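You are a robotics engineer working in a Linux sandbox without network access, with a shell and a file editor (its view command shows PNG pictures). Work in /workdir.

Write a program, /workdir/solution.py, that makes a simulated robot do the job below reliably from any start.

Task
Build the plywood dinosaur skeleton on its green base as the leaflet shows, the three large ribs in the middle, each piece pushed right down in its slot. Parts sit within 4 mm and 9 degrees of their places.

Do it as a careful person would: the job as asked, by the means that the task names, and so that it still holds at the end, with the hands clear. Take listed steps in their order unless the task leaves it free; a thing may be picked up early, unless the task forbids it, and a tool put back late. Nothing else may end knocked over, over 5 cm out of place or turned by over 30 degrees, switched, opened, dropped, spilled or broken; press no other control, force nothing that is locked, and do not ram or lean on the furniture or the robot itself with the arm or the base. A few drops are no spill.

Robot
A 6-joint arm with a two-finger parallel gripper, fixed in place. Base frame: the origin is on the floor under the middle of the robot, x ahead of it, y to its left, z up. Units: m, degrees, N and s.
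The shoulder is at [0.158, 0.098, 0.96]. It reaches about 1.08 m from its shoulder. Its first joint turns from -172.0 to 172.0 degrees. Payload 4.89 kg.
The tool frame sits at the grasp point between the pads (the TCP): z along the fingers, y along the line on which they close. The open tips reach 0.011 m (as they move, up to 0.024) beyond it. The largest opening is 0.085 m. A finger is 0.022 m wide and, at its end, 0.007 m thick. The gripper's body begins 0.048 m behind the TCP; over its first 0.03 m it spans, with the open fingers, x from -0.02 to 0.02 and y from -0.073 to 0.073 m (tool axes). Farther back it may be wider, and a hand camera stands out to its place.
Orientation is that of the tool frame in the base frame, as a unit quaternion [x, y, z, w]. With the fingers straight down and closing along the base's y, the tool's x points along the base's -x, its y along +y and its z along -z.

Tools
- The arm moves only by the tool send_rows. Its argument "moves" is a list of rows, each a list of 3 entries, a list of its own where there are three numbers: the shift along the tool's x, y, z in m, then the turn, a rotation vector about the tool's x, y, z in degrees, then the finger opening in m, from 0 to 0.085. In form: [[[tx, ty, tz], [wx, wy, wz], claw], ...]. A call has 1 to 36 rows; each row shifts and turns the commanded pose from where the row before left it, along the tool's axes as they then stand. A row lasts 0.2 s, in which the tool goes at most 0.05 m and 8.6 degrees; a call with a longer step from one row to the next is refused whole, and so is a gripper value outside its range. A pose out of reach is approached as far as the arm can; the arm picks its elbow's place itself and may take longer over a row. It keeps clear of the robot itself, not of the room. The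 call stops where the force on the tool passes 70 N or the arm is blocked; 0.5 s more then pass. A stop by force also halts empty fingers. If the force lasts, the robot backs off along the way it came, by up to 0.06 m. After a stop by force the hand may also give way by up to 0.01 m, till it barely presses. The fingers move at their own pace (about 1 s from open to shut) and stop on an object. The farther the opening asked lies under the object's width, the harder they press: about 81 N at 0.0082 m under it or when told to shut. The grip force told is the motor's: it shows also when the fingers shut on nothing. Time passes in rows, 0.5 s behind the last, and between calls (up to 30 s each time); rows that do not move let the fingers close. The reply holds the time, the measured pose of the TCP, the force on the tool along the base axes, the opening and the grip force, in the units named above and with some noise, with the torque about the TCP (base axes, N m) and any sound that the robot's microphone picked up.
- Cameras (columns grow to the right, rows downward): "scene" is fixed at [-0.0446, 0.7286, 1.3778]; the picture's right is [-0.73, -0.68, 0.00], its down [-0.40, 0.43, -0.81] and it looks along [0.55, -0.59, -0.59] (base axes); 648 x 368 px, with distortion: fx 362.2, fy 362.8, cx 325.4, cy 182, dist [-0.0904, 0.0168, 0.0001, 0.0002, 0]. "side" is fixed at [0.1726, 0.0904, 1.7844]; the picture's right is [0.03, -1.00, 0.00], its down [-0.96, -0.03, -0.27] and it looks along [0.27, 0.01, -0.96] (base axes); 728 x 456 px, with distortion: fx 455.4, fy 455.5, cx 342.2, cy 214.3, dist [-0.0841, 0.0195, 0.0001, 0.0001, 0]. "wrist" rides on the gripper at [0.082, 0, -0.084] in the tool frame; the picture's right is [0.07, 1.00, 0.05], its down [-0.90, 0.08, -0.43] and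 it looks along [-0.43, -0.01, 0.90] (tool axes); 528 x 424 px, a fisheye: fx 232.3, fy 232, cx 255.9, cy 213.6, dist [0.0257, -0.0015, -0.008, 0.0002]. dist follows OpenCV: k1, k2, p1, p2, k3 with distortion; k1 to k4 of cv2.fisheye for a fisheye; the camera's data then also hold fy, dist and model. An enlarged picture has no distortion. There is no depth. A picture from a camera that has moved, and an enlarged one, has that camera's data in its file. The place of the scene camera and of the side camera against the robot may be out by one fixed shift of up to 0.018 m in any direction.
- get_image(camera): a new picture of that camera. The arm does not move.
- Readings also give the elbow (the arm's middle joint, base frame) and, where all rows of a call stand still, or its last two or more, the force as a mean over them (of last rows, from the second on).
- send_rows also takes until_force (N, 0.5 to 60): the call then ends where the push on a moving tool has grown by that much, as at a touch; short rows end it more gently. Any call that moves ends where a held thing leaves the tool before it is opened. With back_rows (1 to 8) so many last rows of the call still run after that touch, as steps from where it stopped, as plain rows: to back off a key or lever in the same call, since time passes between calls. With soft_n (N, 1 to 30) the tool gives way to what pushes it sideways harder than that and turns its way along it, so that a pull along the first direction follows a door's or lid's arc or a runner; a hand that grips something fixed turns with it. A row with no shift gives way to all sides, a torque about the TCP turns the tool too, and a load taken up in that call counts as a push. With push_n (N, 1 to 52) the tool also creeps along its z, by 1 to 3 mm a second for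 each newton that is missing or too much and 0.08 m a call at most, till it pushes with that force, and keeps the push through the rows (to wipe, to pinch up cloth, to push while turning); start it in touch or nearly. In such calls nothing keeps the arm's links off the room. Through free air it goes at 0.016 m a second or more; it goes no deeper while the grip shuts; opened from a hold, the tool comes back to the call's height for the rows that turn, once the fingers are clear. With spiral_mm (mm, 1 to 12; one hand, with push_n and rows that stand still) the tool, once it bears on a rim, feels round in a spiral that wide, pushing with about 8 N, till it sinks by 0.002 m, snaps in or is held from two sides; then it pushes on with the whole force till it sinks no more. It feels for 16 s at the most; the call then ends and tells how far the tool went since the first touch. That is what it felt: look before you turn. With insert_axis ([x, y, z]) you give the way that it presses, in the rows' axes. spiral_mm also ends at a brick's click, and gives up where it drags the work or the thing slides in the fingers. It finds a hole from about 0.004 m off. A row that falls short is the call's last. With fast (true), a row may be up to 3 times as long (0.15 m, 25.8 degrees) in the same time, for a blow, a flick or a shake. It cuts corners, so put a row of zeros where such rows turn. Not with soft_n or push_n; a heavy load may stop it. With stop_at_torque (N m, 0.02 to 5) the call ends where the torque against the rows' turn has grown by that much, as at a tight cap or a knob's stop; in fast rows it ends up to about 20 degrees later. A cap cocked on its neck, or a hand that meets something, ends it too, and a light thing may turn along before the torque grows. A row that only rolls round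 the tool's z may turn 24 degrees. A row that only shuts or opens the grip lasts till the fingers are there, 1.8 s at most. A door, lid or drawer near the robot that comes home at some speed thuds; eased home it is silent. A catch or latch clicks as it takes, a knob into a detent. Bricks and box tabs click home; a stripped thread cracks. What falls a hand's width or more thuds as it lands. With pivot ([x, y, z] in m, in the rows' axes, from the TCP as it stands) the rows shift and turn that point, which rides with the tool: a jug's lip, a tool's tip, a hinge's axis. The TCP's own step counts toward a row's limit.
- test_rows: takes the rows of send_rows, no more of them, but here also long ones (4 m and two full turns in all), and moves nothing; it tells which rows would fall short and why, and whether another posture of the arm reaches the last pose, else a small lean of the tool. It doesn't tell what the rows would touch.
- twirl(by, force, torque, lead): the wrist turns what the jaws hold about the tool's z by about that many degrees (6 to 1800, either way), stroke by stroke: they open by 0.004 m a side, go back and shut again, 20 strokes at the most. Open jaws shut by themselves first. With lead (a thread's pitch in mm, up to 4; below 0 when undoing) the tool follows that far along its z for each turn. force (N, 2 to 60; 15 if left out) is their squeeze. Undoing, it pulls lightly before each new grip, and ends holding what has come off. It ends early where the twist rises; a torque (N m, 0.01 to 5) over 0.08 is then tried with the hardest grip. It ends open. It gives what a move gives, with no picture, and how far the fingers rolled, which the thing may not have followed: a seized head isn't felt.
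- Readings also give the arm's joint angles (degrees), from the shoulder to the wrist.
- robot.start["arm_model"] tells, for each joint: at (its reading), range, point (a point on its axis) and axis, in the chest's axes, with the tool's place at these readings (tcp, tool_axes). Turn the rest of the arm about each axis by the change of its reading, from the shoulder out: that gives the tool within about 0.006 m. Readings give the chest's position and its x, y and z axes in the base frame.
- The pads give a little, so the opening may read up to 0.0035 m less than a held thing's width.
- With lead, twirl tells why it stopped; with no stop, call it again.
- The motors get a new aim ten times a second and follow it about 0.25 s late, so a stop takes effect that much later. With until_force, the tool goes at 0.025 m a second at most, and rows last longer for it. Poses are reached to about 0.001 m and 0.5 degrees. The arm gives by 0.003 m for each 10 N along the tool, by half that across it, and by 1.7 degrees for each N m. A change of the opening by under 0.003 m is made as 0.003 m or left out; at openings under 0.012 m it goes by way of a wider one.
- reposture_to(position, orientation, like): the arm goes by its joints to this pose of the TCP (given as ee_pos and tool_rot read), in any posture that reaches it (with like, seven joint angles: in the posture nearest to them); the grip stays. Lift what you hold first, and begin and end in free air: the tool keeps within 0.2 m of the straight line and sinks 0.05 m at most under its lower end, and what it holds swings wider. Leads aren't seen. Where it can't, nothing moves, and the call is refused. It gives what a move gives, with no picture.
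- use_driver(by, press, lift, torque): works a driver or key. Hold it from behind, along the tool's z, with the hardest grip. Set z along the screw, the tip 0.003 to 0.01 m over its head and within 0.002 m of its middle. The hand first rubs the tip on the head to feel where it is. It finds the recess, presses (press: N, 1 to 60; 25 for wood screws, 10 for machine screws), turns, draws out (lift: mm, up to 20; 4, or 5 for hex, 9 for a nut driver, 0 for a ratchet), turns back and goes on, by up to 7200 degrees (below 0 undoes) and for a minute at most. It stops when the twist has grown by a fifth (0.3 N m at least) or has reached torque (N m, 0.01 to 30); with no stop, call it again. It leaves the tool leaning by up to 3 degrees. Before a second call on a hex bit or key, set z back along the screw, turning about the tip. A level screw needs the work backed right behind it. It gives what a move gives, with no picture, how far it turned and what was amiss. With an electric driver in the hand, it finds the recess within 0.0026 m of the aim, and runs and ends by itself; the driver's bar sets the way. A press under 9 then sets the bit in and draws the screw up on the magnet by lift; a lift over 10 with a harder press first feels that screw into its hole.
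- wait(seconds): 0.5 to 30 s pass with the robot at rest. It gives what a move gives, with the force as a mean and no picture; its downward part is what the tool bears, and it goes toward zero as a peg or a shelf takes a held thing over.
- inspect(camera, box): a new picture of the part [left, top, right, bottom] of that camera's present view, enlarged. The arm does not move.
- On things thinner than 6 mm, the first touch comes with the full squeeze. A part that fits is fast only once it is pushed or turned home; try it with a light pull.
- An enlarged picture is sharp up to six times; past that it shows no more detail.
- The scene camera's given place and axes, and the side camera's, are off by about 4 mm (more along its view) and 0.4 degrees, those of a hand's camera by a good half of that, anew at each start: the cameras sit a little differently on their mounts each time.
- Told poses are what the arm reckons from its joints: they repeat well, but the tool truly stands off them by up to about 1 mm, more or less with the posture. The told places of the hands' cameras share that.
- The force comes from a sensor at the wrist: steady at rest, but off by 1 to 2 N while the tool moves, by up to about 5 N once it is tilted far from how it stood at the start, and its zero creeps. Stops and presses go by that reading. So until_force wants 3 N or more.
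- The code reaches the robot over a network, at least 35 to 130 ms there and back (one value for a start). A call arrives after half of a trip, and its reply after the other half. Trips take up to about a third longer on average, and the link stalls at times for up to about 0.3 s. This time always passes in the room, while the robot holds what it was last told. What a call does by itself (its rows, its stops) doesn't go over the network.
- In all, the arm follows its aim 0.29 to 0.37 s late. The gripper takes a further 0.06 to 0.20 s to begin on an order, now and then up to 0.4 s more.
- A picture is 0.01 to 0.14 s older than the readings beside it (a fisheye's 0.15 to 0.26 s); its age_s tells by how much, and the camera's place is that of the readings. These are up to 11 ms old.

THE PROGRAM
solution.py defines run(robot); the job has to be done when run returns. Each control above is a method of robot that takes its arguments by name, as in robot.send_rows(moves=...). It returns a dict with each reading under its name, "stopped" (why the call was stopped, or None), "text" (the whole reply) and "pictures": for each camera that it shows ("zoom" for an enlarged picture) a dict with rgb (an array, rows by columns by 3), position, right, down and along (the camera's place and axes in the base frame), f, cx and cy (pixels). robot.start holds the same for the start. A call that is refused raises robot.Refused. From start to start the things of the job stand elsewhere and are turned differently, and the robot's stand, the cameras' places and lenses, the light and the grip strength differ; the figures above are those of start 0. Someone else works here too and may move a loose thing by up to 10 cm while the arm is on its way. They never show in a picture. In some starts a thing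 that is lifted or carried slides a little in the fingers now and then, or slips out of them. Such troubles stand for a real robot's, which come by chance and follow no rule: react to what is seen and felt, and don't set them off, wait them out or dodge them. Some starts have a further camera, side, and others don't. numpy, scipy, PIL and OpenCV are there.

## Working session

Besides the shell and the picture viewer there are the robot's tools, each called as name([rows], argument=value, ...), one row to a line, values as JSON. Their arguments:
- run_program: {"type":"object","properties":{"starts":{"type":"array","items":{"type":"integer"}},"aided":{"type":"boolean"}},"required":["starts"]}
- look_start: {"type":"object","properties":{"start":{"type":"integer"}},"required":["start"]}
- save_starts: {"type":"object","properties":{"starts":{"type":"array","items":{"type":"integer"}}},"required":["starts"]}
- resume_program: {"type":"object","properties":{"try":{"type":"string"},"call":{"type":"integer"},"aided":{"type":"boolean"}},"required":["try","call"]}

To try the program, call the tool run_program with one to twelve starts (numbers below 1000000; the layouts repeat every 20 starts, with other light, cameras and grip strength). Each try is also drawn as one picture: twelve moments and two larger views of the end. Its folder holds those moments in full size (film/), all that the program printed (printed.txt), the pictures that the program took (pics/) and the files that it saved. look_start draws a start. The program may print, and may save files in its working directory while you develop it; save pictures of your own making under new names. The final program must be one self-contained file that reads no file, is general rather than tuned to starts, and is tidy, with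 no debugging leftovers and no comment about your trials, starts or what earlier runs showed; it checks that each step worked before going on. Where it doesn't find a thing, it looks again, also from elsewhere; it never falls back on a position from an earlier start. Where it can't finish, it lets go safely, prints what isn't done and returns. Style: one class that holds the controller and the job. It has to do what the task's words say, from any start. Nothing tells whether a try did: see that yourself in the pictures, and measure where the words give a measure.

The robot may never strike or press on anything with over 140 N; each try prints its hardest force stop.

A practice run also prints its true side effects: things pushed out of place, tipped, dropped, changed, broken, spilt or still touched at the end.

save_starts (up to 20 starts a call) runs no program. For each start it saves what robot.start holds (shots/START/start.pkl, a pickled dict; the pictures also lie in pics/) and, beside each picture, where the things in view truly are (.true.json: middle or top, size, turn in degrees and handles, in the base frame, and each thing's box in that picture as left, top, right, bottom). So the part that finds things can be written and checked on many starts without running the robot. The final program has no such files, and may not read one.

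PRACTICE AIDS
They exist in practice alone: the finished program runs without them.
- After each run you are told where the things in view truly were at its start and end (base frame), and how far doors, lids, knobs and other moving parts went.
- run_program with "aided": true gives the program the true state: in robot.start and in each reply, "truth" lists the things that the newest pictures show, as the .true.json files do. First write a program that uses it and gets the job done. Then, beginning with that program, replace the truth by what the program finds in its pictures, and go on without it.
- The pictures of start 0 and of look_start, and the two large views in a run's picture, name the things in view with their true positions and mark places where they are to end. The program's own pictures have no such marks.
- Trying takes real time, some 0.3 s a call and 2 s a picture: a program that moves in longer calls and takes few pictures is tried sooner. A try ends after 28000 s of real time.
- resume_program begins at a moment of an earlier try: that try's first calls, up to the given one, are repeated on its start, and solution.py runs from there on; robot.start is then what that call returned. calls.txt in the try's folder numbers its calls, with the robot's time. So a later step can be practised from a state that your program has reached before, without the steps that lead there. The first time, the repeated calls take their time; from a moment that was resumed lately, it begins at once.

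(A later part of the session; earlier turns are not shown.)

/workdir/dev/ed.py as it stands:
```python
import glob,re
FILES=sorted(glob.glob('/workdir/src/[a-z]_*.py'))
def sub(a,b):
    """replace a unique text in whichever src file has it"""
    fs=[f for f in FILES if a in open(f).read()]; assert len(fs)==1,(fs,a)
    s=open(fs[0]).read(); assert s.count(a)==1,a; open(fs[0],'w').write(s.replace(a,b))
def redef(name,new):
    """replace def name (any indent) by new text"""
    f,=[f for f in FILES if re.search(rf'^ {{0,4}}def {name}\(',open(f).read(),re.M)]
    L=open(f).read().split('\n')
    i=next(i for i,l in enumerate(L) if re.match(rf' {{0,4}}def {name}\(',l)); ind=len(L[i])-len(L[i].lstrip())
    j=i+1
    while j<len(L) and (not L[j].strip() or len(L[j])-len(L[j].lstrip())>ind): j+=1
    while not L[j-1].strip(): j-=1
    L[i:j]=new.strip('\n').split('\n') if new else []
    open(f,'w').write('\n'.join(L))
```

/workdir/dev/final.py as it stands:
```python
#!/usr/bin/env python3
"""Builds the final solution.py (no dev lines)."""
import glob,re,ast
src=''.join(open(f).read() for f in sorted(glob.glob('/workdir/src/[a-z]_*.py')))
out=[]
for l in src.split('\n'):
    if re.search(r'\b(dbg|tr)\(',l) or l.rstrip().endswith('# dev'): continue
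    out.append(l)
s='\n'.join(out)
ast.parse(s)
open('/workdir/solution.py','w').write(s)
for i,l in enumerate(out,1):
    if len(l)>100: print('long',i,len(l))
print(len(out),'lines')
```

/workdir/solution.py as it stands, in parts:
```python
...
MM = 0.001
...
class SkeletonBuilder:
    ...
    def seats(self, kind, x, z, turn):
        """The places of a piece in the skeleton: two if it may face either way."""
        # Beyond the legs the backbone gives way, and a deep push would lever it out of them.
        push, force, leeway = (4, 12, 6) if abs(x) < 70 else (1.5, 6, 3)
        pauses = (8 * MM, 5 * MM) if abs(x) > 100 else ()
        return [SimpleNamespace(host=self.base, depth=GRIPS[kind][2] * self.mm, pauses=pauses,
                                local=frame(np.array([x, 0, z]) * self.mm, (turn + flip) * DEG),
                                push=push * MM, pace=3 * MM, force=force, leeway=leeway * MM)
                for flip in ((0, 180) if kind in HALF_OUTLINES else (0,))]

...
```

```bash
cd /workdir/dev && python3 - <<'E'
from ed import *
sub('''        pauses = (8 * MM, 5 * MM) if abs(x) > 100 else ()
''','''        # At its ends it gives way too easily for a jam to be felt, so the hand pauses to look.
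        pauses = (8 * MM, 5 * MM) if abs(x) > 100 else ()
''')
E
cd /workdir && python3 dev/final.py && python3 -m py_compile solution.py && grep -n "dbg\|tr(\|# dev\|open(\|truth\|pickle" solution.py; grep -c "^class " solution.py; python3 -m pyflakes solution.py 2>&1 | head; cp solution.py dev/final_v047.py; rm -rf dev/src_v047; cp -r src dev/src_v047; sed -n 520,930p solution.py
```

```text
1778 lines
1
python3.13: No module named pyflakes

def boxes_at(pose, spans, margin=0.0):
    """Boxes that are given by their spans in mm along the axes of a pose."""
    return [SimpleNamespace(pose=pose, low=box[:, 0], high=box[:, 1], outline=None)
            for box in np.array(spans) * MM + [-margin, margin]]


def hand_boxes(tool, opening, margin=0.0):
    """Boxes around the fingers, the gripper and, last, its camera."""
    tip, inner = tip_reach(opening) / MM, opening / 2 / MM
    finger = [((-11, 11), (inner, inner + 7.5), (tip - 38, tip)),
              ((-8, 8), (inner + 7, inner + 14), (tip - 38, tip - 6)),
              ((-14, 14), (inner, inner + 31), (tip - 58, tip - 36)),
              ((-20, 20), (4, min(inner + 62, 73)), (-95, tip - 52))]
    other_finger = [(x, (-y[1], -y[0]), z) for x, y, z in finger]
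    body = [((-20, 20), (-40, 40), (-80, -48)), ((-42, 42), (-44, 44), (-310, -76)),
            ((-60, -40), (-25, 25), (-125, -78)), ((42, 110), (-20, 20), (-130, -74))]
    return boxes_at(tool, finger + other_finger + body, margin)


def covered(view, bodies, stride=3):
    """The mask of the pixels behind which one of the bodies lies."""
    pixels = grid(np.arange(1, view.size[1], stride), np.arange(1, view.size[0], stride))[..., ::-1]
    eye = view.pose[:3, 3]
    hit = blocked(eye + 2 * rays_of(view, pixels), eye, bodies).reshape(pixels.shape[:2])
    return cv2.resize(hit.astype(np.float32), tuple(view.size)) > 0


def paper_tint(views):
    """The warmth of the brightest pixels that are not washed out, which show the leaflet."""
    light, warmth = (np.concatenate([view.tints[tint][view.rgb.max(-1) < 248] for view in views])
                     for tint in ("white", "wood"))
    return np.median(warmth[light > np.percentile(light, 98)])


def likeness(view, tint):
    """From 0 to 1, how much each pixel looks like plywood or like the green base."""
    green = np.clip((view.tints["green"] - 0.2) / 0.1, 0, 1)
    if tint == "green":
        return green
    return np.clip((view.tints["wood"] - 0.03) / 0.12, 0, 1) * (1 - green)


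def carve(views, masks, points):
    """For each point, how well the masks of all views that see it agree that it is filled."""
    doubt, count = np.zeros(points.shape[:-1], np.float32), 0
    for view, mask in zip(views, masks):
        pixels = project(view, points)
        values = sample(np.where(covered(view, view.screens), np.nan, mask), pixels)
        seen = in_picture(view, pixels, 6) & ~np.isnan(values)
        doubt += np.where(seen, 1 - values, 0)
        count = count + seen
    return np.exp(-6 * doubt / np.maximum(count, 1)) * (count >= 2)


def filling(body, pitch):
    """Points that fill a body, in its own axes."""
    axes = [np.linspace(low, high, 2 * max(round((high - low) / pitch), 1) + 1)[1::2]
            for low, high in zip(body.low, body.high)]
    points = grid(*axes).reshape(-1, 3)
    return points[inside(body.outline, points[:, ::2])]


def upright_places(wood, points, bodies, count=4):
    """The upright poses at which a group of bodies best covers a carved grid of points."""
    pitch = length(points[1, 0, 0] - points[0, 0, 0])
    heights = points[0, 0, :, 2]
    filled = np.vstack([transform(body.pose, filling(body, 2 * MM)) for body in bodies])
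    level = np.abs(filled[:, 2:] - heights).argmin(1)
    keep = np.abs(filled[:, 2] - heights[level]) <= 1.1 * MM
    filled, level = filled[keep], level[keep]
    contrast = (ndimage.gaussian_filter(wood, (0.7, 0.7, 0))
                - 0.6 * ndimage.gaussian_filter(wood, (5, 5, 0)))
    spectrum = fft.rfft2(contrast, axes=(0, 1))
    heading = np.arctan2(*(points[1, 0, 0] - points[0, 0, 0])[1::-1])
    results = []
    for yaw in np.arange(0, 360, 3) * DEG:
        cells = np.round(transform(frame(yaw=yaw), filled)[:, :2] / pitch).astype(int)
        pattern = np.zeros_like(contrast)
        np.add.at(pattern, (cells[:, 0], cells[:, 1], level), 1 / len(cells))
        merit = fft.irfft2((spectrum * fft.rfft2(pattern, axes=(0, 1)).conj()).sum(2),
                           wood.shape[:2])
        cell = np.unravel_index(merit.argmax(), merit.shape)
        results.append((merit[cell], frame([*points[cell][0, :2], 0], heading + yaw)))
    poses = []
    for _, pose in sorted(results, key=lambda result: -result[0]):
        if all(length(pose[:3, 3] - other[:3, 3]) > 0.03
               or length(turn_between(pose, other)) > 25 * DEG for other in poses):
            poses.append(pose)
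    return poses[:count]


def fit_together(views, bodies, spread, others=(), reaches=(4, 2, 1, 0.6, 0.4)):
    """The rigid motion that brings a group of bodies onto their edges in the views."""
    middle = np.mean([transform(body.pose, body.middle) for body in bodies], axis=0)

    def place(x):
        return [about(middle, x) @ body.pose for body in bodies], [view.pose for view in views]

    spread = np.array(spread) * np.repeat([MM, DEG], 3)
    return about(middle, fit(views, bodies, place, spread, others, reaches))


def find_leaflet(views, site):
    """A wedge for the leaflet, whose foot is the longest pale edge on the table beyond the site."""
    pitch = 4 * MM
    floor = grid(np.arange(0.04, 0.36, pitch), np.arange(-0.42, 0.42, pitch), [0])[:, :, 0]
    images = [np.dstack([np.log(view.rgb[..., 0] + 10), view.tints["wood"]])
              + np.where(covered(view, view.screens), np.nan, 0)[..., None] for view in views]
    best = (0, None)
    for yaw in np.arange(-36, 37) * DEG:
        pose = site @ frame(yaw=yaw)
        total, count = 0, 1e-6
        for view, image in zip(views, images):
            pixels = project(view, transform(pose, floor))
            values = sample(image, pixels)
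            rise = (values[3:] - values[:-3]).min(-1)
            seen = in_picture(view, pixels)[3:] & ~np.isnan(rise)
            total, count = total + np.where(seen, np.clip(rise, 0, 0.16) - 0.09, 0), count + seen
        run = np.cumsum(total / count, axis=1)
        gain = run - np.minimum.accumulate(run, axis=1)
        row, last = np.unravel_index(gain.argmax(), gain.shape)
        first = run[row, :last + 1].argmin()
        if gain[row, last] > best[0]:
            width = (last - first) * pitch
            foot = frame((floor[row + 1, first] + floor[row + 2, last]) / 2)
            best = (gain[row, last], prism(np.array(LEAFLET) * width, width, pose @ foot, "white"))
    return best[1]


def skin(body, pitch):
    """Points on the surface of a body, in its own axes."""
    sides = np.roll(body.outline, -1, axis=0)
    rim = np.vstack([np.linspace(a, b, int(length(b - a) / pitch) + 1, endpoint=False)
                     for a, b in zip(body.outline, sides)])
    face = np.unique(filling(body, pitch)[:, ::2], axis=0)
    layers = np.linspace(body.low[1], body.high[1], int(body.thickness / pitch) + 2)
    return np.vstack([np.insert(rim, 1, y, axis=1) for y in layers]
                     + [np.insert(face, 1, y, axis=1) for y in layers[[0, -1]]])


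def distances(body, points):
    """How far points lie outside a body's bounding box; below zero within it."""
    local = transform(inverse(body.pose), points)
    beyond = np.maximum(body.low - local, local - body.high)
    return length(np.maximum(beyond, 0)) + np.minimum(beyond.max(-1), 0)


def best_upright(views, group, marks, solid, points, others):
    """The best pose of a group as drawn, sought by its marks in a carved grid, and its merit."""
    def placed(bodies, pose):
        return [posed(body, pose @ body.drawn) for body in bodies]

    results = []
    for found in upright_places(solid, points, placed(marks, np.eye(4))):
        near = sorted(views, key=lambda view: length((view.pose - found)[:2, 3]))[:5]
        for pose in (found, found @ frame(yaw=np.pi)):
            pose = fit_together(near, placed(group, pose), (5, 5, 0.1, 0.01, 0.01, 3), others,
                                (9, 6, 3, 1.5)) @ pose
            merit = agreement(near, placed(group, pose), others, doubt=100)
            results.append((merit, pose))
        if max(merit for merit, _ in results) > 0.8:
            break
    return max(results, key=lambda result: result[0])


def evidence(view, bodies):
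    """For each pixel: 1 for wood that the bodies do not explain, -1 for no wood, else 0."""
    def near(bodies):
        return ndimage.binary_dilation(covered(view, bodies), iterations=2)

    wood = likeness(view, "wood")
    news = (~near([body for body in bodies if body.tint == "wood"])
            * (1 - 0.5 * near([body for body in bodies if body.tint == "white"])))
    return np.float32((wood - 1 + wood * news) * ~near(view.screens))


def blank_out(view, body):
    """Takes the wood's tint from the pixels on a body that have its prevailing colour."""
    mask = ndimage.binary_dilation(covered(view, [body]), iterations=3)
    colours = np.log(view.rgb[mask] + 10)
    difference = length(colours - np.median(colours, axis=0))
    view.tints["wood"][mask] = np.minimum(view.tints["wood"][mask], difference - 0.2)


def stray_wood(views, bodies, centre):
    """Clouds of points, in wood that is none of the bodies, around a point on the table."""
    span = np.arange(-0.26, 0.26, 4 * MM)
    points = centre + grid(span, span, np.arange(3, 190, 4) * MM)
    masks = [evidence(view, bodies) for view in views]
    possible = [cv2.dilate(np.minimum(mask + 1, 1), None) for mask in masks]
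    solid = carve(views, possible, points) > 0.5
    news = sum(sample(mask, project(view, points[solid])) for view, mask in zip(views, masks))
    paper = [posed(body, shifted(body.pose, 0.02 * UP)) for body in bodies if body.tint == "white"]
    taken = blocked(points[solid], points[solid], bodies + paper)
    solid[solid] = (news > 0.4 * len(views)) & ~taken
    labels, count = ndimage.label(ndimage.binary_dilation(solid, iterations=2))
    clouds = [points[solid][labels[solid] == label + 1] for label in range(count)]
    return sorted((cloud for cloud in clouds if len(cloud) > 20),
                  key=lambda cloud: length(cloud - centre).min() / 0.05
                  - np.log(min(len(cloud), 200)))


def best_pose(views, piece, cloud, others):
    """The best pose of a piece that lies in any way within a cloud of points, and its merit."""
    masks = [cv2.GaussianBlur(evidence(view, others), (0, 0), 2) for view in views]
    masks = [np.where(mask < 0, 3 * mask, mask) for mask in masks]
    random = np.random.default_rng(0)
    points = random.permutation(filling(piece, 2 * MM))[:220]
    middle = points.mean(0)
    levers = np.sqrt(points.var(0).sum() - points.var(0))

    def merits(poses):
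        total, world = 0, transform_each(poses, points)
        for view, mask in zip(views, masks):
            facing = np.abs(poses[:, :3, 1] @ unit(cloud.mean(0) - view.pose[:3, 3]))
            pixels = project(view, world)
            total += (sample(mask, pixels) * in_picture(view, pixels)).mean(1) * (facing + 0.35)
        return total

    turns = Rotation.from_quat(random.normal(size=(4000, 4))).as_rotvec()
    places = (random.choice(cloud, len(turns)) + 2 * cloud.mean(0)) / 3
    poses = np.vstack([[piece.pose], nudges(middle, np.hstack([places - middle, turns]))])
    scores = merits(poses)
    for count, rounds, stride in ((1000, 5, 7), (300, 14, 4), (100, 30, 2), (40, 40, 1)):
        order = np.argsort(-scores)[:count]
        poses, scores = poses[order], scores[order]
        for _ in range(rounds):
            steps = random.normal(0, stride * MM, (count, 6)) / [1, 1, 1, *levers]
            trials = poses @ nudges(middle, steps * (random.random((count, 6)) < 0.6))
            trial_scores = merits(trials)
            better = trial_scores > scores
            poses[better], scores[better] = trials[better], trial_scores[better]

    results, tried = [], []
    for pose in poses[np.argsort(-scores)]:
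        world = transform(pose, points)
        if len(tried) < 12 and all(tree.query(world)[0].max() > 6 * MM for tree in tried):
            tried.append(cKDTree(transform(pose, filling(piece, 2 * MM))))
            pose = fit_together(views, [posed(piece, pose)], (5, 5, 5, 8, 8, 8), others,
                                (5, 3, 2, 1, 0.8, 0.5)) @ pose
            results.append((agreement(views, [posed(piece, pose)], others, doubt=60), pose))
            if results[-1][0] > 0.9:
                break
    return max(results, key=lambda result: result[0])


def rolled(angle):
    return nudge([0, 0, 0, angle * DEG, 0, 0])


STANDING, LYING = [rolled(0)], [rolled(90), rolled(-90)]


def tipping(piece):
    """Attitudes on the edge that a piece now has lowest, from which it sinks onto a face."""
    x, _, z = piece.pose[2, :3]
    return [rolled(angle) @ nudge([0, 0, 0, 0, np.arctan2(-x, z), 0]) for angle in (45, -45)]


def grip_on(point, across, width, along, pad, flaw=0.0):
    """A grip that puts a point of a piece at pad: so far beside and behind the tips' middle."""
    pose = axes_at(point, np.cross(across, along), along)
    return SimpleNamespace(pose=pose @ frame([-pad[0], 0, pad[1] - tip_reach(width)]),
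                           point=point, width=width, opening=min(width + 9 * MM, OPEN),
                           by_faces=bool(across[1]), flaw=flaw)


def usual_grips(piece, mm):
    """The two grips from above on a piece."""
    (x, z), span, _ = GRIPS[piece.kind]
    across, width = (np.eye(3)[0], span * mm) if span else (np.eye(3)[1], piece.thickness)
    return [grip_on(np.array([x, 0, z + 8]) * mm, side * across, width, -UP, (0, 8 * mm))
            for side in (1, -1)]


def rim_contacts(piece):
    """Where a pad can touch the rim of a piece: points, normals, and how unsure the touch is."""
    corners = np.insert(piece.outline, 1, 0, axis=1)
    following = np.roll(corners, -1, axis=0)
    normals = unit(np.cross([0, 1, 0], following - corners))
    found = []
    for a, b, normal, before in zip(corners, following, normals, np.roll(normals, 1, axis=0)):
        for point in np.linspace(a, b, 2 * int(length(b - a) / (2 * MM)) + 1)[2:-2]:
            found.append((point, normal, 2 * MM / min(length(point - a), length(point - b))))
        bend = np.arctan2(np.cross(normal, before)[1], normal @ before)
        for angle in np.arange(4 * DEG, bend, 8 * DEG):
            found.append((a, transform(nudge([0, 0, 0, 0, angle, 0]), normal), 1.5 + bend))
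    return [np.array(column) for column in zip(*found)]


def pinches(piece):
    """Where two fingers can hold a piece: middle, direction, width, and how unsure the hold is."""
    flat = np.unique(filling(piece, 9 * MM)[:, ::2], axis=0)
    for offset in np.array([[1, 1], [1, -1], [-1, 1], [-1, -1]]) * 2.5 * MM:
        flat = flat[inside(piece.outline, flat + offset)]
    found = [(np.insert(point, 1, 0), np.eye(3)[1], piece.thickness, 0.0) for point in flat]

    points, normals, doubts = rim_contacts(piece)
    a, b = np.triu_indices(len(points), 1)
    chords, across = points[b] - points[a], unit(normals[b] - normals[a])
    widths = (chords * across).sum(1)
    askew = np.arcsin(np.minimum(length(normals[a] + normals[b]) / 2, 1))
    offset = length(np.cross(chords, across)) / (0.6 * MM + 0.03 * np.abs(widths))
    flaws = askew / (3 * DEG) + offset + doubts[a] + doubts[b]
    good = np.flatnonzero((offset < 1) & (askew < 13 * DEG) & (widths > 5 * MM)
                          & (widths < OPEN - 7 * MM))
    taken = np.zeros((0, 2, 3))
    for i in good[np.argsort(flaws[good])]:
        ends = points[[a[i], b[i]]]
        if (length(taken - ends).max(1) > 4.5 * MM).all():
            taken = np.vstack([taken, [ends]])
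            found.append((ends.mean(0), across[i] * [1, 0, 1], widths[i], flaws[i]))
    return found


def other_grips(piece):
    """All grips on a piece, from any side, with their flaws."""
    grips = []
    centre = filling(piece, 3 * MM).mean(0)
    for point, across, width, doubt in pinches(piece):
        first = UP if across[1] else np.eye(3)[1]
        for angle, side in product(np.arange(0, 360, 15 if across[1] else 9) * DEG, (1, -1)):
            along = first * np.cos(angle) + np.cross(across, first) * np.sin(angle)
            leading = np.sign(np.cross(side * across, along) @ first * (along @ first))
            for rank, (x, z) in enumerate(((0, 9), (6, 5), (0, 2.5), (9, 2))):
                flaw = rank + doubt + length(point - centre) / 0.03
                grips.append(grip_on(point, side * across, width, along,
                                     (leading * x * MM, z * MM), flaw))
    return grips


def pushes(piece, direction):
    """Poses of the shut fingers behind a piece that is to go in a direction, the best first."""
    def flaw(way):
        return way[1] / 25 + abs(cross2(way[0] - own.mean(0), direction)) / (6 * MM)

    own = transform(piece.pose, piece.skin)
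    tips = transform(piece.pose, filling(piece, 7 * MM)) - 0.015 * direction
    tips = tips[cKDTree(own[:, :2]).query(tips[:, :2])[0] > 5 * MM]
    ways = product(tips, (0, 25, 40, 54), range(0, 360, 30), range(0, 360, 90))
    for tip, lean, yaw, roll in sorted(ways, key=flaw):
        edge = bool(lean) * (7 if roll % 180 else 11) * MM
        tool = (frame(tip, yaw * DEG) @ nudge([0, 0, 0, 0, (180 - lean) * DEG, 0])
                @ frame([-edge, 0, -tip_reach(0)], roll * DEG))
        if not any(in_the_way(own, hand_boxes(tool, 0, 1 * MM), -APPROACH * tool[:3, 2], UP)):
            yield tool


def in_the_way(points, boxes, *shifts):
    """How many points each of the boxes meets as it goes through a row of shifts."""
    stations = np.cumsum([np.zeros(3), *shifts], axis=0)
    for box in boxes:
        swept = (corners_of(box)[:, None] + stations).reshape(-1, 3)
        near = points
        for axis, (low, high) in enumerate(zip(swept.min(0), swept.max(0))):
            near = near[(near[:, axis] > low) & (near[:, axis] < high)]
        yield len(near) and np.any([blocked(near - a, near - b, [box])
                                    for a, b in zip(stations, stations[1:])], axis=0).sum()


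def level_shifts(*lengths):
    """Shifts along the table by so many mm, in all directions."""
    return [np.array([np.cos(angle), np.sin(angle), 0]) * far * MM
            for far in lengths for angle in np.arange(0, 360, 20) * DEG]


def widened(points, margin):
    """The points, and copies of them that lie so far to four sides."""
    sides = np.array([[0, 0, 0], [1, 0, 0], [-1, 0, 0], [0, 1, 0], [0, -1, 0]])
    return (points[:, None] + sides * margin).reshape(-1, 3)


def can_hold(piece, grip, floor):
    """Whether the hand gets to a grip on a piece without meeting the piece or the floor."""
    tool = piece.pose @ grip.pose
    own, back = transform(piece.pose, piece.skin), -APPROACH * tool[:3, 2]
    if lowest(hand_boxes(tool, grip.width)) < min(floor, own[:, 2].min()) - 0.7 * MM:
        return False
    return not (any(in_the_way(own, hand_boxes(tool, grip.width + 2.5 * MM), back))
                or any(in_the_way(own, hand_boxes(tool, grip.opening, 1.2 * MM), back, UP)))


def centred(in_hand, grip):
    """A piece's pose in the tool's axes once the fingers have drawn it into their middle."""
    pad = transform(in_hand, grip.point)
    turn = np.cross((in_hand @ grip.pose)[:3, 1], [0, 1, 0])
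    return about(pad, [0, -pad[1], 0, *turn]) @ in_hand


def pose_between_pads(view, piece, tool, grip, others):
    """The pose of a held piece after the slide between the pads that best suits its edges."""
    in_hand = inverse(tool) @ piece.pose
    pad = transform(in_hand, grip.point)
    lever = length(piece.skin - grip.point).max()

    def fitted(start, spread, reaches):
        def place(x):
            return [tool @ about(pad, x) @ start], [view.pose]

        spread = np.array(spread) * np.repeat([MM, DEG], 3)
        (pose,), _ = place(fit([view], [piece], place, spread, others, reaches))
        return agreement([view], [posed(piece, pose)], others), pose

    down = unit(UP @ tool[:3, :3] * [-1, 0, -1])
    slides = grid(np.arange(-1.5, 11, 0.5), [-0.6, 0, 0.6], np.arange(-12, 13)).reshape(-1, 3)
    steps = np.hstack([slides[:, :2] @ [down, np.cross(down, [0, 1, 0])],
                       slides[:, 2:] * [0, 0.6 / lever, 0]]) * MM
    poses = nudges(pad, steps) @ in_hand
    edges = edge_points(view, piece, [piece], spacing=3)
    pixels = project(view, transform_each(tool @ poses, edges.local))
```

run_program(starts=[140,141,142,143,144,145,146,147,148,149])

```text
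start 140: the program ran to its end; ended at 634 s after 347 calls; force stops 0; side effects: none; picture: runs/047_start140/film.png
truly, at the start (base frame, m): small leg frame middle [0.291, 0.475, 0.796], turned 118.0 degrees; large leg frame middle [0.341, 0.502, 0.801], turned 118.0 degrees; large rib middle [0.677, -0.018, 0.79], turned 130.0 degrees; large rib middle [0.736, -0.089, 0.79], turned 130.0 degrees; large rib middle [0.751, -0.017, 0.79], turned 130.0 degrees; small rib middle [0.633, -0.055, 0.78], turned 130.0 degrees; small rib middle [0.692, -0.125, 0.78], turned 130.0 degrees; tail bone middle [0.578, -0.078, 0.764], turned 130.0 degrees; tail bone middle [0.618, -0.127, 0.764], turned 130.0 degrees; tail bone middle [0.659, -0.175, 0.764], turned 130.0 degrees; neck frill middle [0.24, 0.448, 0.782], turned 118.0 degrees; horn piece middle [0.218, 0.368, 0.771], turned 118.0 degrees; dinosaur skull middle [0.437, 0.553, 0.76], turned -90.0 degrees; dinosaur backbone middle [0.359, 0.172, 0.786], turned -53.0 degrees; leg holder middle [0.266, 0.461, 0.745], turned -62.0 degrees; backbone holder middle [0.358, 0.173, 0.777], turned -53.0 degrees
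truly, at the end (base frame, m): small leg frame middle [0.454, 0.292, 0.795], turned 42.0 degrees; large leg frame middle [0.539, 0.199, 0.8], turned -138.0 degrees; large rib middle [0.482, 0.261, 0.832], turned 43.0 degrees; large rib middle [0.497, 0.246, 0.835], turned 42.0 degrees; large rib middle [0.511, 0.231, 0.836], turned 42.0 degrees; small rib middle [0.468, 0.277, 0.837], turned 42.0 degrees; small rib middle [0.525, 0.215, 0.844], turned 43.0 degrees; tail bone middle [0.557, 0.18, 0.842], turned 42.0 degrees; tail bone middle [0.573, 0.163, 0.831], turned 42.0 degrees; tail bone middle [0.588, 0.146, 0.82], turned 42.0 degrees; neck frill middle [0.437, 0.311, 0.85], turned 42.0 degrees; horn piece middle [0.406, 0.345, 0.869], turned 42.0 degrees; dinosaur skull middle [0.4, 0.352, 0.84], turned -48.0 degrees; dinosaur backbone middle [0.497, 0.245, 0.825], turned -48.0 degrees; skeleton base middle [0.496, 0.246, 0.745], turned -48.0 degrees; backbone holder middle [0.358, 0.173, 0.777], turned -53.0 degrees
The large leg frame slipped out of the fingers.

start 141: the program ran to its end; ended at 590 s after 322 calls; force stops 0; side effects: none; picture: runs/047_start141/film.png
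truly, at the start (base frame, m): small leg frame middle [0.195, 0.69, 0.792], turned 135.0 degrees; large leg frame middle [0.235, 0.73, 0.797], turned 135.0 degrees; large rib middle [0.639, 0.294, 0.786], turned 115.0 degrees; large rib middle [0.676, 0.213, 0.786], turned 115.0 degrees; large rib middle [0.708, 0.277, 0.786], turned 115.0 degrees; small rib middle [0.588, 0.271, 0.777], turned 115.0 degrees; small rib middle [0.626, 0.19, 0.777], turned 115.0 degrees; tail bone middle [0.531, 0.263, 0.762], turned 115.0 degrees; tail bone middle [0.556, 0.207, 0.762], turned 115.0 degrees; tail bone middle [0.582, 0.151, 0.762], turned 115.0 degrees; neck frill middle [0.156, 0.65, 0.779], turned 135.0 degrees; horn piece middle [0.158, 0.57, 0.768], turned 135.0 degrees; dinosaur skull middle [0.285, 0.853, 0.758], turned -60.0 degrees; dinosaur backbone middle [0.325, 0.374, 0.783], turned -53.0 degrees; rib holder middle [0.632, 0.242, 0.743], turned -65.0 degrees; backbone holder middle [0.324, 0.374, 0.774], turned -53.0 degrees
truly, at the end (base frame, m): small leg frame middle [0.404, 0.546, 0.791], turned 41.0 degrees; large leg frame middle [0.484, 0.453, 0.796], turned 41.0 degrees; large rib middle [0.43, 0.515, 0.827], turned -139.0 degrees; large rib middle [0.444, 0.5, 0.83], turned 40.0 degrees; large rib middle [0.457, 0.484, 0.831], turned 40.0 degrees; small rib middle [0.417, 0.531, 0.832], turned -139.0 degrees; small rib middle [0.47, 0.469, 0.839], turned 41.0 degrees; tail bone middle [0.501, 0.433, 0.837], turned 41.0 degrees; tail bone middle [0.515, 0.416, 0.827], turned 41.0 degrees; tail bone middle [0.53, 0.399, 0.816], turned 41.0 degrees; neck frill middle [0.388, 0.564, 0.845], turned 41.0 degrees; horn piece middle [0.358, 0.599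, 0.864], turned -139.0 degrees; dinosaur skull middle [0.353, 0.606, 0.836], turned -49.0 degrees; dinosaur backbone middle [0.444, 0.499, 0.82], turned -49.0 degrees; leaflet middle [0.531, 0.669, 0.865], turned -47.0 degrees; skeleton base middle [0.443, 0.499, 0.743], turned -49.0 degrees

start 142: the program ran to its end; ended at 596 s after 323 calls; force stops 0; side effects: none; picture: runs/047_start142/film.png
truly, at the start (base frame, m): small leg frame middle [0.257, 0.614, 0.795], turned 135.0 degrees; large leg frame middle [0.297, 0.654, 0.8], turned 135.0 degrees; large rib middle [0.647, 0.156, 0.789], turned 118.0 degrees; large rib middle [0.689, 0.076, 0.789], turned 118.0 degrees; large rib middle [0.718, 0.142, 0.789], turned 118.0 degrees; small rib middle [0.597, 0.13, 0.78], turned 118.0 degrees; small rib middle [0.639, 0.049, 0.78], turned 118.0 degrees; tail bone middle [0.539, 0.118, 0.764], turned 118.0 degrees; tail bone middle [0.568, 0.063, 0.764], turned 118.0 degrees; tail bone middle [0.597, 0.008, 0.764], turned 118.0 degrees; neck frill middle [0.217, 0.574, 0.781], turned 135.0 degrees; horn piece middle [0.218, 0.493, 0.77], turned 135.0 degrees; dinosaur skull middle [0.092, 0.523, 0.76], turned 134.0 degrees; dinosaur backbone middle [0.347, 0.246, 0.786], turned -61.0 degrees; skeleton base middle [0.439, 0.359, 0.745], turned -67.0 degrees; backbone holder middle [0.347, 0.247, 0.777], turned -61.0 degrees
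truly, at the end (base frame, m): small leg frame middle [0.414, 0.416, 0.794], turned 24.0 degrees; large leg frame middle [0.464, 0.302, 0.799], turned 24.0 degrees; large rib middle [0.431, 0.378, 0.831], turned -156.0 degrees; large rib middle [0.439, 0.359, 0.834], turned -156.0 degrees; large rib middle [0.447, 0.34, 0.835], turned -157.0 degrees; small rib middle [0.423, 0.397, 0.835], turned -157.0 degrees; small rib middle [0.455, 0.321, 0.843], turned -157.0 degrees; tail bone middle [0.474, 0.278, 0.841], turned 23.0 degrees; tail bone middle [0.483, 0.257, 0.83], turned 23.0 degrees; tail bone middle [0.492, 0.236, 0.819], turned 23.0 degrees; neck frill middle [0.405, 0.439, 0.849], turned 24.0 degrees; horn piece middle [0.386, 0.482, 0.867], turned -157.0 degrees; dinosaur skull middle [0.383, 0.489, 0.839], turned -67.0 degrees; dinosaur backbone middle [0.439, 0.358, 0.824], turned -67.0 degrees; skeleton base middle [0.439, 0.359, 0.745], turned -66.0 degrees; leaflet middle [0.621, 0.518, 0.879], turned -52.0 degrees

start 143: the program ran to its end; ended at 621 s after 336 calls; force stops 0; side effects: none; picture: runs/047_start143/film.png
truly, at the start (base frame, m): small leg frame middle [0.251, 0.544, 0.791], turned 121.0 degrees; large leg frame middle [0.3, 0.573, 0.796], turned 121.0 degrees; large rib middle [0.693, 0.092, 0.785], turned 137.0 degrees; large rib middle [0.76, 0.03, 0.785], turned 137.0 degrees; large rib middle [0.765, 0.103, 0.785], turned 137.0 degrees; small rib middle [0.654, 0.05, 0.776], turned 137.0 degrees; small rib middle [0.721, -0.012, 0.776], turned 137.0 degrees; tail bone middle [0.603, 0.02, 0.76], turned 137.0 degrees; tail bone middle [0.649, -0.022, 0.76], turned 137.0 degrees; tail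 bone middle [0.695, -0.065, 0.76], turned 137.0 degrees; neck frill middle [0.202, 0.514, 0.777], turned 121.0 degrees; horn piece middle [0.183, 0.435, 0.766], turned 121.0 degrees; dinosaur skull middle [0.226, 0.333, 0.756], turned -133.0 degrees; dinosaur backbone middle [0.377, 0.114, 0.782], turned -47.0 degrees; leaflet middle [0.578, 0.47, 0.863], turned -45.0 degrees; skeleton base middle [0.417, 0.282, 0.741], turned -23.0 degrees
truly, at the end (base frame, m): small leg frame middle [0.36, 0.308, 0.79], turned 67.0 degrees; large leg frame middle [0.475, 0.258, 0.795], turned 67.0 degrees; large rib middle [0.399, 0.291, 0.827], turned 66.0 degrees; large rib middle [0.418, 0.283, 0.83], turned 66.0 degrees; large rib middle [0.437, 0.274, 0.831], turned 66.0 degrees; small rib middle [0.379, 0.3, 0.831], turned 66.0 degrees; small rib middle [0.456, 0.266, 0.839], turned 66.0 degrees; tail bone middle [0.499, 0.247, 0.837], turned 67.0 degrees; tail bone middle [0.521, 0.238, 0.826], turned 66.0 degrees; tail bone middle [0.542, 0.229, 0.815], turned 67.0 degrees; neck frill middle [0.337, 0.318, 0.845], turned 67.0 degrees; horn piece middle [0.295, 0.337, 0.864], turned 67.0 degrees; dinosaur skull middle [0.287, 0.34, 0.835], turned -23.0 degrees; dinosaur backbone middle [0.419, 0.282, 0.82], turned -24.0 degrees; skeleton base middle [0.418, 0.283, 0.741], turned -23.0 degrees; backbone holder middle [0.377, 0.115, 0.773], turned -47.0 degrees

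start 144: the program ran to its end; ended at 602 s after 346 calls; force stops 0; side effects: none; picture: runs/047_start144/film.png
truly, at the start (base frame, m): small leg frame middle [0.384, 0.408, 0.809], turned 105.0 degrees; large leg frame middle [0.444, 0.424, 0.814], turned 105.0 degrees; large rib middle [0.714, -0.209, 0.802], turned 92.0 degrees; large rib middle [0.717, -0.308, 0.802], turned 92.0 degrees; large rib middle [0.778, -0.257, 0.802], turned 92.0 degrees; small rib middle [0.652, -0.21, 0.792], turned 92.0 degrees; small rib middle [0.654, -0.31, 0.792], turned 92.0 degrees; tail bone middle [0.589, -0.193, 0.775], turned 92.0 degrees; tail bone middle [0.591, -0.262, 0.775], turned 92.0 degrees; tail bone middle [0.593, -0.33, 0.775], turned 92.0 degrees; neck frill middle [0.324, 0.392, 0.794], turned 105.0 degrees; horn piece middle [0.28, 0.314, 0.782], turned 105.0 degrees; dinosaur skull middle [0.604, 0.119, 0.77], turned -75.0 degrees; dinosaur backbone middle [0.383, -0.068, 0.799], turned -78.0 degrees
truly, at the end (base frame, m): small leg frame middle [0.494, 0.135, 0.808], turned 16.0 degrees; large leg frame middle [0.532, 0.003, 0.813], turned 16.0 degrees; large rib middle [0.507, 0.091, 0.848], turned 16.0 degrees; large rib middle [0.513, 0.069, 0.851], turned 16.0 degrees; large rib middle [0.519, 0.047, 0.852], turned 16.0 degrees; small rib middle [0.5, 0.113, 0.853], turned 16.0 degrees; small rib middle [0.525, 0.025, 0.861], turned 16.0 degrees; tail bone middle [0.54, -0.025, 0.859], turned 16.0 degrees; tail bone middle [0.547, -0.049, 0.848], turned 16.0 degrees; tail bone middle [0.554, -0.073, 0.835], turned 16.0 degrees; neck frill middle [0.487, 0.161, 0.868], turned 17.0 degrees; horn piece middle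 [0.472, 0.21, 0.888], turned 16.0 degrees; dinosaur skull middle [0.47, 0.219, 0.857], turned -74.0 degrees; dinosaur backbone middle [0.513, 0.068, 0.84], turned -74.0 degrees; skeleton base middle [0.513, 0.069, 0.754], turned -74.0 degrees; leaflet middle [0.744, 0.123, 0.882], turned -75.0 degrees

start 145: the program ran to its end; ended at 610 s after 321 calls; force stops 0; side effects: none; picture: runs/047_start145/film.png
truly, at the start (base frame, m): small leg frame middle [0.241, 0.771, 0.801], turned 135.0 degrees; large leg frame middle [0.287, 0.816, 0.807], turned 135.0 degrees; large rib middle [0.718, 0.294, 0.795], turned 135.0 degrees; large rib middle [0.792, 0.221, 0.795], turned 135.0 degrees; large rib middle [0.801, 0.304, 0.795], turned 135.0 degrees; small rib middle [0.673, 0.248, 0.784], turned 135.0 degrees; small rib middle [0.747, 0.175, 0.784], turned 135.0 degrees; tail bone middle [0.614, 0.215, 0.766], turned 135.0 degrees; tail bone middle [0.664, 0.165, 0.766], turned 135.0 degrees; tail bone middle [0.715, 0.115, 0.766], turned 135.0 degrees; neck frill middle [0.195, 0.725, 0.786], turned 135.0 degrees; horn piece middle [0.196, 0.632, 0.773], turned 135.0 degrees; dinosaur skull middle [0.356, 0.861, 0.761], turned -4.0 degrees; dinosaur backbone middle [0.387, 0.339, 0.791], turned -47.0 degrees; backbone holder middle [0.386, 0.34, 0.781], turned -47.0 degrees; skeleton base middle [0.487, 0.47, 0.745], turned -56.0 degrees
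truly, at the end (base frame, m): small leg frame middle [0.448, 0.529, 0.8], turned 34.0 degrees; large leg frame middle [0.527, 0.411, 0.806], turned 34.0 degrees; large rib middle [0.474, 0.49, 0.842], turned -146.0 degrees; large rib middle [0.487, 0.47, 0.846], turned -146.0 degrees; large rib middle [0.501, 0.45, 0.847], turned 34.0 degrees; small rib middle [0.46, 0.51, 0.848], turned -146.0 degrees; small rib middle [0.514, 0.431, 0.856], turned 34.0 degrees; tail bone middle [0.544, 0.387, 0.854], turned 34.0 degrees; tail bone middle [0.559, 0.365, 0.842], turned 34.0 degrees; tail bone middle [0.574, 0.343, 0.829], turned 34.0 degrees; neck frill middle [0.432, 0.552, 0.863], turned 35.0 degrees; horn piece middle [0.402, 0.596, 0.884], turned -146.0 degrees; dinosaur skull middle [0.396, 0.604, 0.852], turned -56.0 degrees; dinosaur backbone middle [0.488, 0.469, 0.834], turned -56.0 degrees; skeleton base middle [0.488, 0.47, 0.745], turned -56.0 degrees; leaflet middle [0.661, 0.64, 0.864], turned -45.0 degrees

start 146: the program ran to its end; ended at 585 s after 324 calls; force stops 0; side effects: none; picture: runs/047_start146/film.png
truly, at the start (base frame, m): small leg frame middle [0.615, 0.358, 0.81], turned 94.0 degrees; large leg frame middle [0.675, 0.362, 0.815], turned 94.0 degrees; large rib middle [0.751, -0.286, 0.804], turned 114.0 degrees; large rib middle [0.79, -0.374, 0.804], turned 114.0 degrees; large rib middle [0.826, -0.305, 0.804], turned 114.0 degrees; small rib middle [0.696, -0.31, 0.794], turned 114.0 degrees; small rib middle [0.735, -0.399, 0.794], turned 114.0 degrees; tail bone middle [0.633, -0.319, 0.777], turned 114.0 degrees; tail bone middle [0.66, -0.379, 0.777], turned 114.0 degrees; tail bone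 middle [0.687, -0.44, 0.777], turned 114.0 degrees; neck frill middle [0.554, 0.354, 0.795], turned 94.0 degrees; horn piece middle [0.498, 0.288, 0.783], turned 94.0 degrees; dinosaur skull middle [0.458, 0.494, 0.772], turned -8.0 degrees; dinosaur backbone middle [0.546, -0.026, 0.8], turned -76.0 degrees; backbone holder middle [0.546, -0.025, 0.79], turned -76.0 degrees; skeleton base middle [0.697, 0.032, 0.757], turned -89.0 degrees
truly, at the end (base frame, m): small leg frame middle [0.696, 0.099, 0.809], turned 1.0 degrees; large leg frame middle [0.699, -0.034, 0.814], turned 1.0 degrees; large rib middle [0.697, 0.054, 0.848], turned 1.0 degrees; large rib middle [0.698, 0.032, 0.851], turned 1.0 degrees; large rib middle [0.698, 0.01, 0.852], turned 1.0 degrees; small rib middle [0.697, 0.077, 0.853], turned 1.0 degrees; small rib middle [0.699, -0.012, 0.861], turned 1.0 degrees; tail bone middle [0.7, -0.062, 0.858], turned 1.0 degrees; tail bone middle [0.7, -0.087, 0.847], turned 1.0 degrees; tail bone middle [0.701, -0.111, 0.835], turned 2.0 degrees; neck frill middle [0.696, 0.125, 0.867], turned 1.0 degrees; horn piece middle [0.695, 0.175, 0.887], turned -179.0 degrees; dinosaur skull middle [0.695, 0.184, 0.857], turned -89.0 degrees; dinosaur backbone middle [0.698, 0.031, 0.84], turned -89.0 degrees; leaflet middle [0.91, 0.096, 0.888], turned -80.0 degrees; skeleton base middle [0.698, 0.032, 0.757], turned -89.0 degrees

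start 147: the program ran to its end; ended at 656 s after 364 calls; force stops 0; side effects: none; picture: runs/047_start147/film.png
truly, at the start (base frame, m): small leg frame middle [0.147, 0.708, 0.797], turned 132.0 degrees; large leg frame middle [0.194, 0.75, 0.802], turned 132.0 degrees; large rib middle [0.637, 0.305, 0.79], turned 137.0 degrees; large rib middle [0.711, 0.236, 0.79], turned 137.0 degrees; large rib middle [0.717, 0.316, 0.79], turned 137.0 degrees; small rib middle [0.594, 0.258, 0.78], turned 137.0 degrees; small rib middle [0.668, 0.189, 0.78], turned 137.0 degrees; tail bone middle [0.537, 0.225, 0.762], turned 137.0 degrees; tail bone middle [0.588, 0.178, 0.762], turned 137.0 degrees; tail bone middle [0.639, 0.13, 0.762], turned 137.0 degrees; neck frill middle [0.1, 0.666, 0.781], turned 132.0 degrees; horn piece middle [0.096, 0.575, 0.769], turned 132.0 degrees; dinosaur skull middle [0.303, 0.859, 0.758], turned 165.0 degrees; dinosaur backbone middle [0.312, 0.39, 0.787], turned -35.0 degrees; skeleton base middle [0.419, 0.501, 0.741], turned -39.0 degrees; leaflet middle [0.541, 0.681, 0.864], turned -46.0 degrees
truly, at the end (base frame, m): small leg frame middle [0.365, 0.544, 0.796], turned 51.0 degrees; large leg frame middle [0.473, 0.457, 0.801], turned 51.0 degrees; large rib middle [0.401, 0.515, 0.837], turned 51.0 degrees; large rib middle [0.419, 0.501, 0.84], turned 51.0 degrees; large rib middle [0.437, 0.486, 0.841], turned 51.0 degrees; small rib middle [0.383, 0.53, 0.842], turned 51.0 degrees; small rib middle [0.455, 0.472, 0.85], turned 51.0 degrees; tail bone middle [0.496, 0.438, 0.848], turned 51.0 degrees; tail bone middle [0.516, 0.423, 0.836], turned 51.0 degrees; tail bone middle [0.535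, 0.406, 0.824], turned 51.0 degrees; neck frill middle [0.344, 0.562, 0.857], turned 51.0 degrees; horn piece middle [0.303, 0.594, 0.877], turned -129.0 degrees; dinosaur skull middle [0.296, 0.6, 0.846], turned -39.0 degrees; dinosaur backbone middle [0.42, 0.5, 0.829], turned -39.0 degrees; skeleton base middle [0.419, 0.501, 0.741], turned -39.0 degrees; leaflet middle [0.541, 0.681, 0.864], turned -46.0 degrees
The small leg frame slipped out of the fingers.
The tail bone slipped out of the fingers.

start 148: the program ran to its end; ended at 547 s after 321 calls; force stops 0; side effects: none; picture: runs/047_start148/film.png
truly, at the start (base frame, m): small leg frame middle [0.381, 0.687, 0.795], turned 114.0 degrees; large leg frame middle [0.437, 0.713, 0.8], turned 114.0 degrees; large rib middle [0.745, 0.096, 0.788], turned 130.0 degrees; large rib middle [0.809, 0.021, 0.788], turned 130.0 degrees; large rib middle [0.824, 0.098, 0.788], turned 130.0 degrees; small rib middle [0.698, 0.056, 0.778], turned 130.0 degrees; small rib middle [0.762, -0.019, 0.778], turned 130.0 degrees; tail bone middle [0.639, 0.031, 0.761], turned 130.0 degrees; tail bone middle [0.683, -0.021, 0.761], turned 130.0 degrees; tail bone middle [0.727, -0.073, 0.761], turned 130.0 degrees; neck frill middle [0.325, 0.662, 0.78], turned 114.0 degrees; horn piece middle [0.295, 0.579, 0.768], turned 114.0 degrees; dinosaur skull middle [0.515, 0.566, 0.757], turned -85.0 degrees; dinosaur backbone middle [0.398, 0.323, 0.785], turned -47.0 degrees; backbone holder middle [0.398, 0.324, 0.775], turned -47.0 degrees; skeleton base middle [0.558, 0.343, 0.741], turned -41.0 degrees
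truly, at the end (base frame, m): small leg frame middle [0.507, 0.388, 0.793], turned 49.0 degrees; large leg frame middle [0.609, 0.299, 0.799], turned 49.0 degrees; large rib middle [0.541, 0.358, 0.833], turned 49.0 degrees; large rib middle [0.558, 0.344, 0.836], turned 49.0 degrees; large rib middle [0.575, 0.329, 0.837], turned 49.0 degrees; small rib middle [0.524, 0.373, 0.838], turned 49.0 degrees; small rib middle [0.592, 0.314, 0.847], turned 49.0 degrees; tail bone middle [0.63, 0.28, 0.844], turned 49.0 degrees; tail bone middle [0.649, 0.264, 0.833], turned 49.0 degrees; tail bone middle [0.667, 0.247, 0.821], turned 48.0 degrees; neck frill middle [0.487, 0.406, 0.853], turned 49.0 degrees; horn piece middle [0.449, 0.439, 0.873], turned 49.0 degrees; dinosaur skull middle [0.442, 0.445, 0.842], turned -41.0 degrees; dinosaur backbone middle [0.559, 0.343, 0.826], turned -41.0 degrees; skeleton base middle [0.558, 0.343, 0.741], turned -41.0 degrees; leaflet middle [0.768, 0.481, 0.873], turned -56.0 degrees

start 149: the program ran to its end; ended at 567 s after 323 calls; force stops 0; side effects: none; picture: runs/047_start149/film.png
truly, at the start (base frame, m): small leg frame middle [0.294, 0.597, 0.806], turned 118.0 degrees; large leg frame middle [0.348, 0.626, 0.811], turned 118.0 degrees; large rib middle [0.651, 0.073, 0.8], turned 154.0 degrees; large rib middle [0.739, 0.03, 0.8], turned 154.0 degrees; large rib middle [0.722, 0.107, 0.8], turned 154.0 degrees; small rib middle [0.625, 0.018, 0.789], turned 154.0 degrees; small rib middle [0.713, -0.025, 0.789], turned 154.0 degrees; tail bone middle [0.582, -0.029, 0.773], turned 154.0 degrees; tail bone middle [0.642, -0.059, 0.773], turned 154.0 degrees; tail bone middle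 [0.703, -0.088, 0.773], turned 154.0 degrees; neck frill middle [0.24, 0.568, 0.791], turned 118.0 degrees; horn piece middle [0.216, 0.483, 0.779], turned 118.0 degrees; dinosaur skull middle [0.096, 0.677, 0.768], turned -120.0 degrees; dinosaur backbone middle [0.33, 0.257, 0.796], turned -48.0 degrees; backbone holder middle [0.329, 0.257, 0.786], turned -48.0 degrees; skeleton base middle [0.484, 0.33, 0.752], turned -49.0 degrees
truly, at the end (base frame, m): small leg frame middle [0.44, 0.381, 0.805], turned 41.0 degrees; large leg frame middle [0.528, 0.28, 0.81], turned 41.0 degrees; large rib middle [0.469, 0.347, 0.845], turned 41.0 degrees; large rib middle [0.484, 0.33, 0.848], turned 41.0 degrees; large rib middle [0.499, 0.313, 0.849], turned 41.0 degrees; small rib middle [0.454, 0.364, 0.85], turned 42.0 degrees; small rib middle [0.514, 0.297, 0.858], turned 41.0 degrees; tail bone middle [0.547, 0.258, 0.855], turned 41.0 degrees; tail bone middle [0.563, 0.24, 0.844], turned 41.0 degrees; tail bone middle [0.58, 0.222, 0.832], turned 41.0 degrees; neck frill middle [0.422, 0.401, 0.864], turned 42.0 degrees; horn piece middle [0.389, 0.438, 0.884], turned 41.0 degrees; dinosaur skull middle [0.383, 0.445, 0.854], turned -49.0 degrees; dinosaur backbone middle [0.485, 0.33, 0.837], turned -49.0 degrees; skeleton base middle [0.484, 0.33, 0.752], turned -49.0 degrees; leaflet middle [0.668, 0.474, 0.867], turned -52.0 degrees
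```

```bash
cd /workdir; cat dev/judge.py; python3 dev/judge.py <<'E'
140: 454 292 795 42;539 199 800 -138;482 261 832 43;497 246 835 42;511 231 836 42;468 277 837 42;525 215 844 43;557 180 842 42;573 163 831 42;588 146 820 42;437 311 850 42;406 345 869 42;400 352 840 -48;497 245 825 -48;496 246 745 -48
141: 404 546 791 41;484 453 796 41;430 515 827 -139;444 500 830 40;457 484 831 40;417 531 832 -139;470 469 839 41;501 433 837 41;515 416 827 41;530 399 816 41;388 564 845 41;358 599 864 -139;353 606 836 -49;444 499 820 -49;443 499 743 -49
142: 414 416 794 24;464 302 799 24;431 378 831 -156;439 359 834 -156;447 340 835 -157;423 397 835 -157;455 321 843 -157;474 278 841 23;483 257 830 23;492 236 819 23;405 439 849 24;386 482 867 -157;383 489 839 -67;439 358 824 -67;439 359 745 -66
143: 360 308 790 67;475 258 795 67;399 291 827 66;418 283 830 66;437 274 831 66;379 300 831 66;456 266 839 66;499 247 837 67;521 238 826 66;542 229 815 67;337 318 845 67;295 337 864 67;287 340 835 -23;419 282 820 -24;418 283 741 -23
144: 494 135 808 16;532 3 813 16;507 91 848 16;513 69 851 16;519 47 852 16;500 113 853 16;525 25 861 16;540 -25 859 16;547 -49 848 16;554 -73 835 16;487 161 868 17;472 210 888 16;470 219 857 -74;513 68 840 -74;513 69 754 -74
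145: 448 529 800 34;527 411 806 34;474 490 842 -146;487 470 846 -146;501 450 847 34;460 510 848 -146;514 431 856 34;544 387 854 34;559 365 842 34;574 343 829 34;432 552 863 35;402 596 884 -146;396 604 852 -56;488 469 834 -56;488 470 745 -56
146: 696 99 809 1;699 -34 814 1;697 54 848 1;698 32 851 1;698 10 852 1;697 77 853 1;699 -12 861 1;700 -62 858 1;700 -87 847 1;701 -111 835 2;696 125 867 1;695 175 887 -179;695 184 857 -89;698 31 840 -89;698 32 757 -89
147: 365 544 796 51;473 457 801 51;401 515 837 51;419 501 840 51;437 486 841 51;383 530 842 51;455 472 850 51;496 438 848 51;516 423 836 51;535 406 824 51;344 562 857 51;303 594 877 -129;296 600 846 -39;420 500 829 -39;419 501 741 -39
148: 507 388 793 49;609 299 799 49;541 358 833 49;558 344 836 49;575 329 837 49;524 373 838 49;592 314 847 49;630 280 844 49;649 264 833 49;667 247 821 48;487 406 853 49;449 439 873 49;442 445 842 -41;559 343 826 -41;558 343 741 -41
149: 440 381 805 41;528 280 810 41;469 347 845 41;484 330 848 41;499 313 849 41;454 364 850 42;514 297 858 41;547 258 855 41;563 240 844 41;580 222 832 41;422 401 864 42;389 438 884 41;383 445 854 -49;485 330 837 -49;484 330 752 -49
E
for d in runs/047_start*; do echo $d $(grep -c get_image $d/calls.txt) "$(cat $d/printed.txt | tr '\n' ' ')"; done
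```

```text
# judge.py < lines "start: x y z yaw ; ..." (mm) in the order of the truth list, the base last
import sys,numpy as np
sys.path.insert(0,'/workdir'); import solution as S
K=['small leg frame','large leg frame']+['large rib']*3+['small rib']*2+['tail bone']*3+['neck frill','horn piece','skull','backbone']
for l in sys.stdin:
    if ':' not in l: continue
    n,t=l.split(':'); R=np.array([r.split() for r in t.split(';')],float); assert R.shape==(15,4),R.shape
    b=R[-1]; P=S.transform(S.inverse(S.frame(b[:3],(b[3]+180)*S.DEG)),R[:-1,:3]); k=np.linalg.norm((P[0]-P[1])[:2])/132
    T=[];A=[];used=set()
    for kind,p,r in zip(K,P,R):
        o=S.outline_of(kind); m=(o.min(0)+o.max(0))/2
        s=min((s for s in S.STEPS if s[0]==kind),key=lambda s:abs(s[1]*k-p[0])); used.add(s)
        T.append([s[1]+m[0]*(s[3]==0),0,s[2]+m[1]-8]); per=180 if s[3] else 360
        A.append(abs((r[3]-b[3]-s[3]+per/2)%per-per/2))
    T=np.array(T); k=(T[:,0]@P[:,0])/(T[:,0]@T[:,0]); E=np.linalg.norm(P-k*T,axis=1)
    print(n,'scale %.3f'%k,'seats',len(used),'worst %.1f mm (%s)'%(E.max(),K[E.argmax()]),'worst turn %.0f'%max(A))
140 scale 0.954 seats 14 worst 1.8 mm (tail bone) worst turn 1
141 scale 0.931 seats 14 worst 2.3 mm (skull) worst turn 1
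142 scale 0.944 seats 14 worst 1.8 mm (horn piece) worst turn 1
143 scale 0.952 seats 14 worst 1.7 mm (tail bone) worst turn 1
144 scale 1.041 seats 14 worst 0.9 mm (horn piece) worst turn 1
145 scale 1.079 seats 14 worst 1.6 mm (skull) worst turn 1
146 scale 1.010 seats 14 worst 1.4 mm (tail bone) worst turn 1
147 scale 1.054 seats 14 worst 1.2 mm (tail bone) worst turn 0
148 scale 1.026 seats 14 worst 1.6 mm (skull) worst turn 1
149 scale 1.019 seats 14 worst 1.7 mm (tail bone) worst turn 1
runs/047_start140 16 The large leg frame slipped out of the fingers. 
runs/047_start141 13 
runs/047_start142 13 
runs/047_start143 13 
runs/047_start144 13 
runs/047_start145 13 
runs/047_start146 13 
runs/047_start147 19 The small leg frame slipped out of the fingers. The tail bone slipped out of the fingers. 
runs/047_start148 13 
runs/047_start149 13 
```

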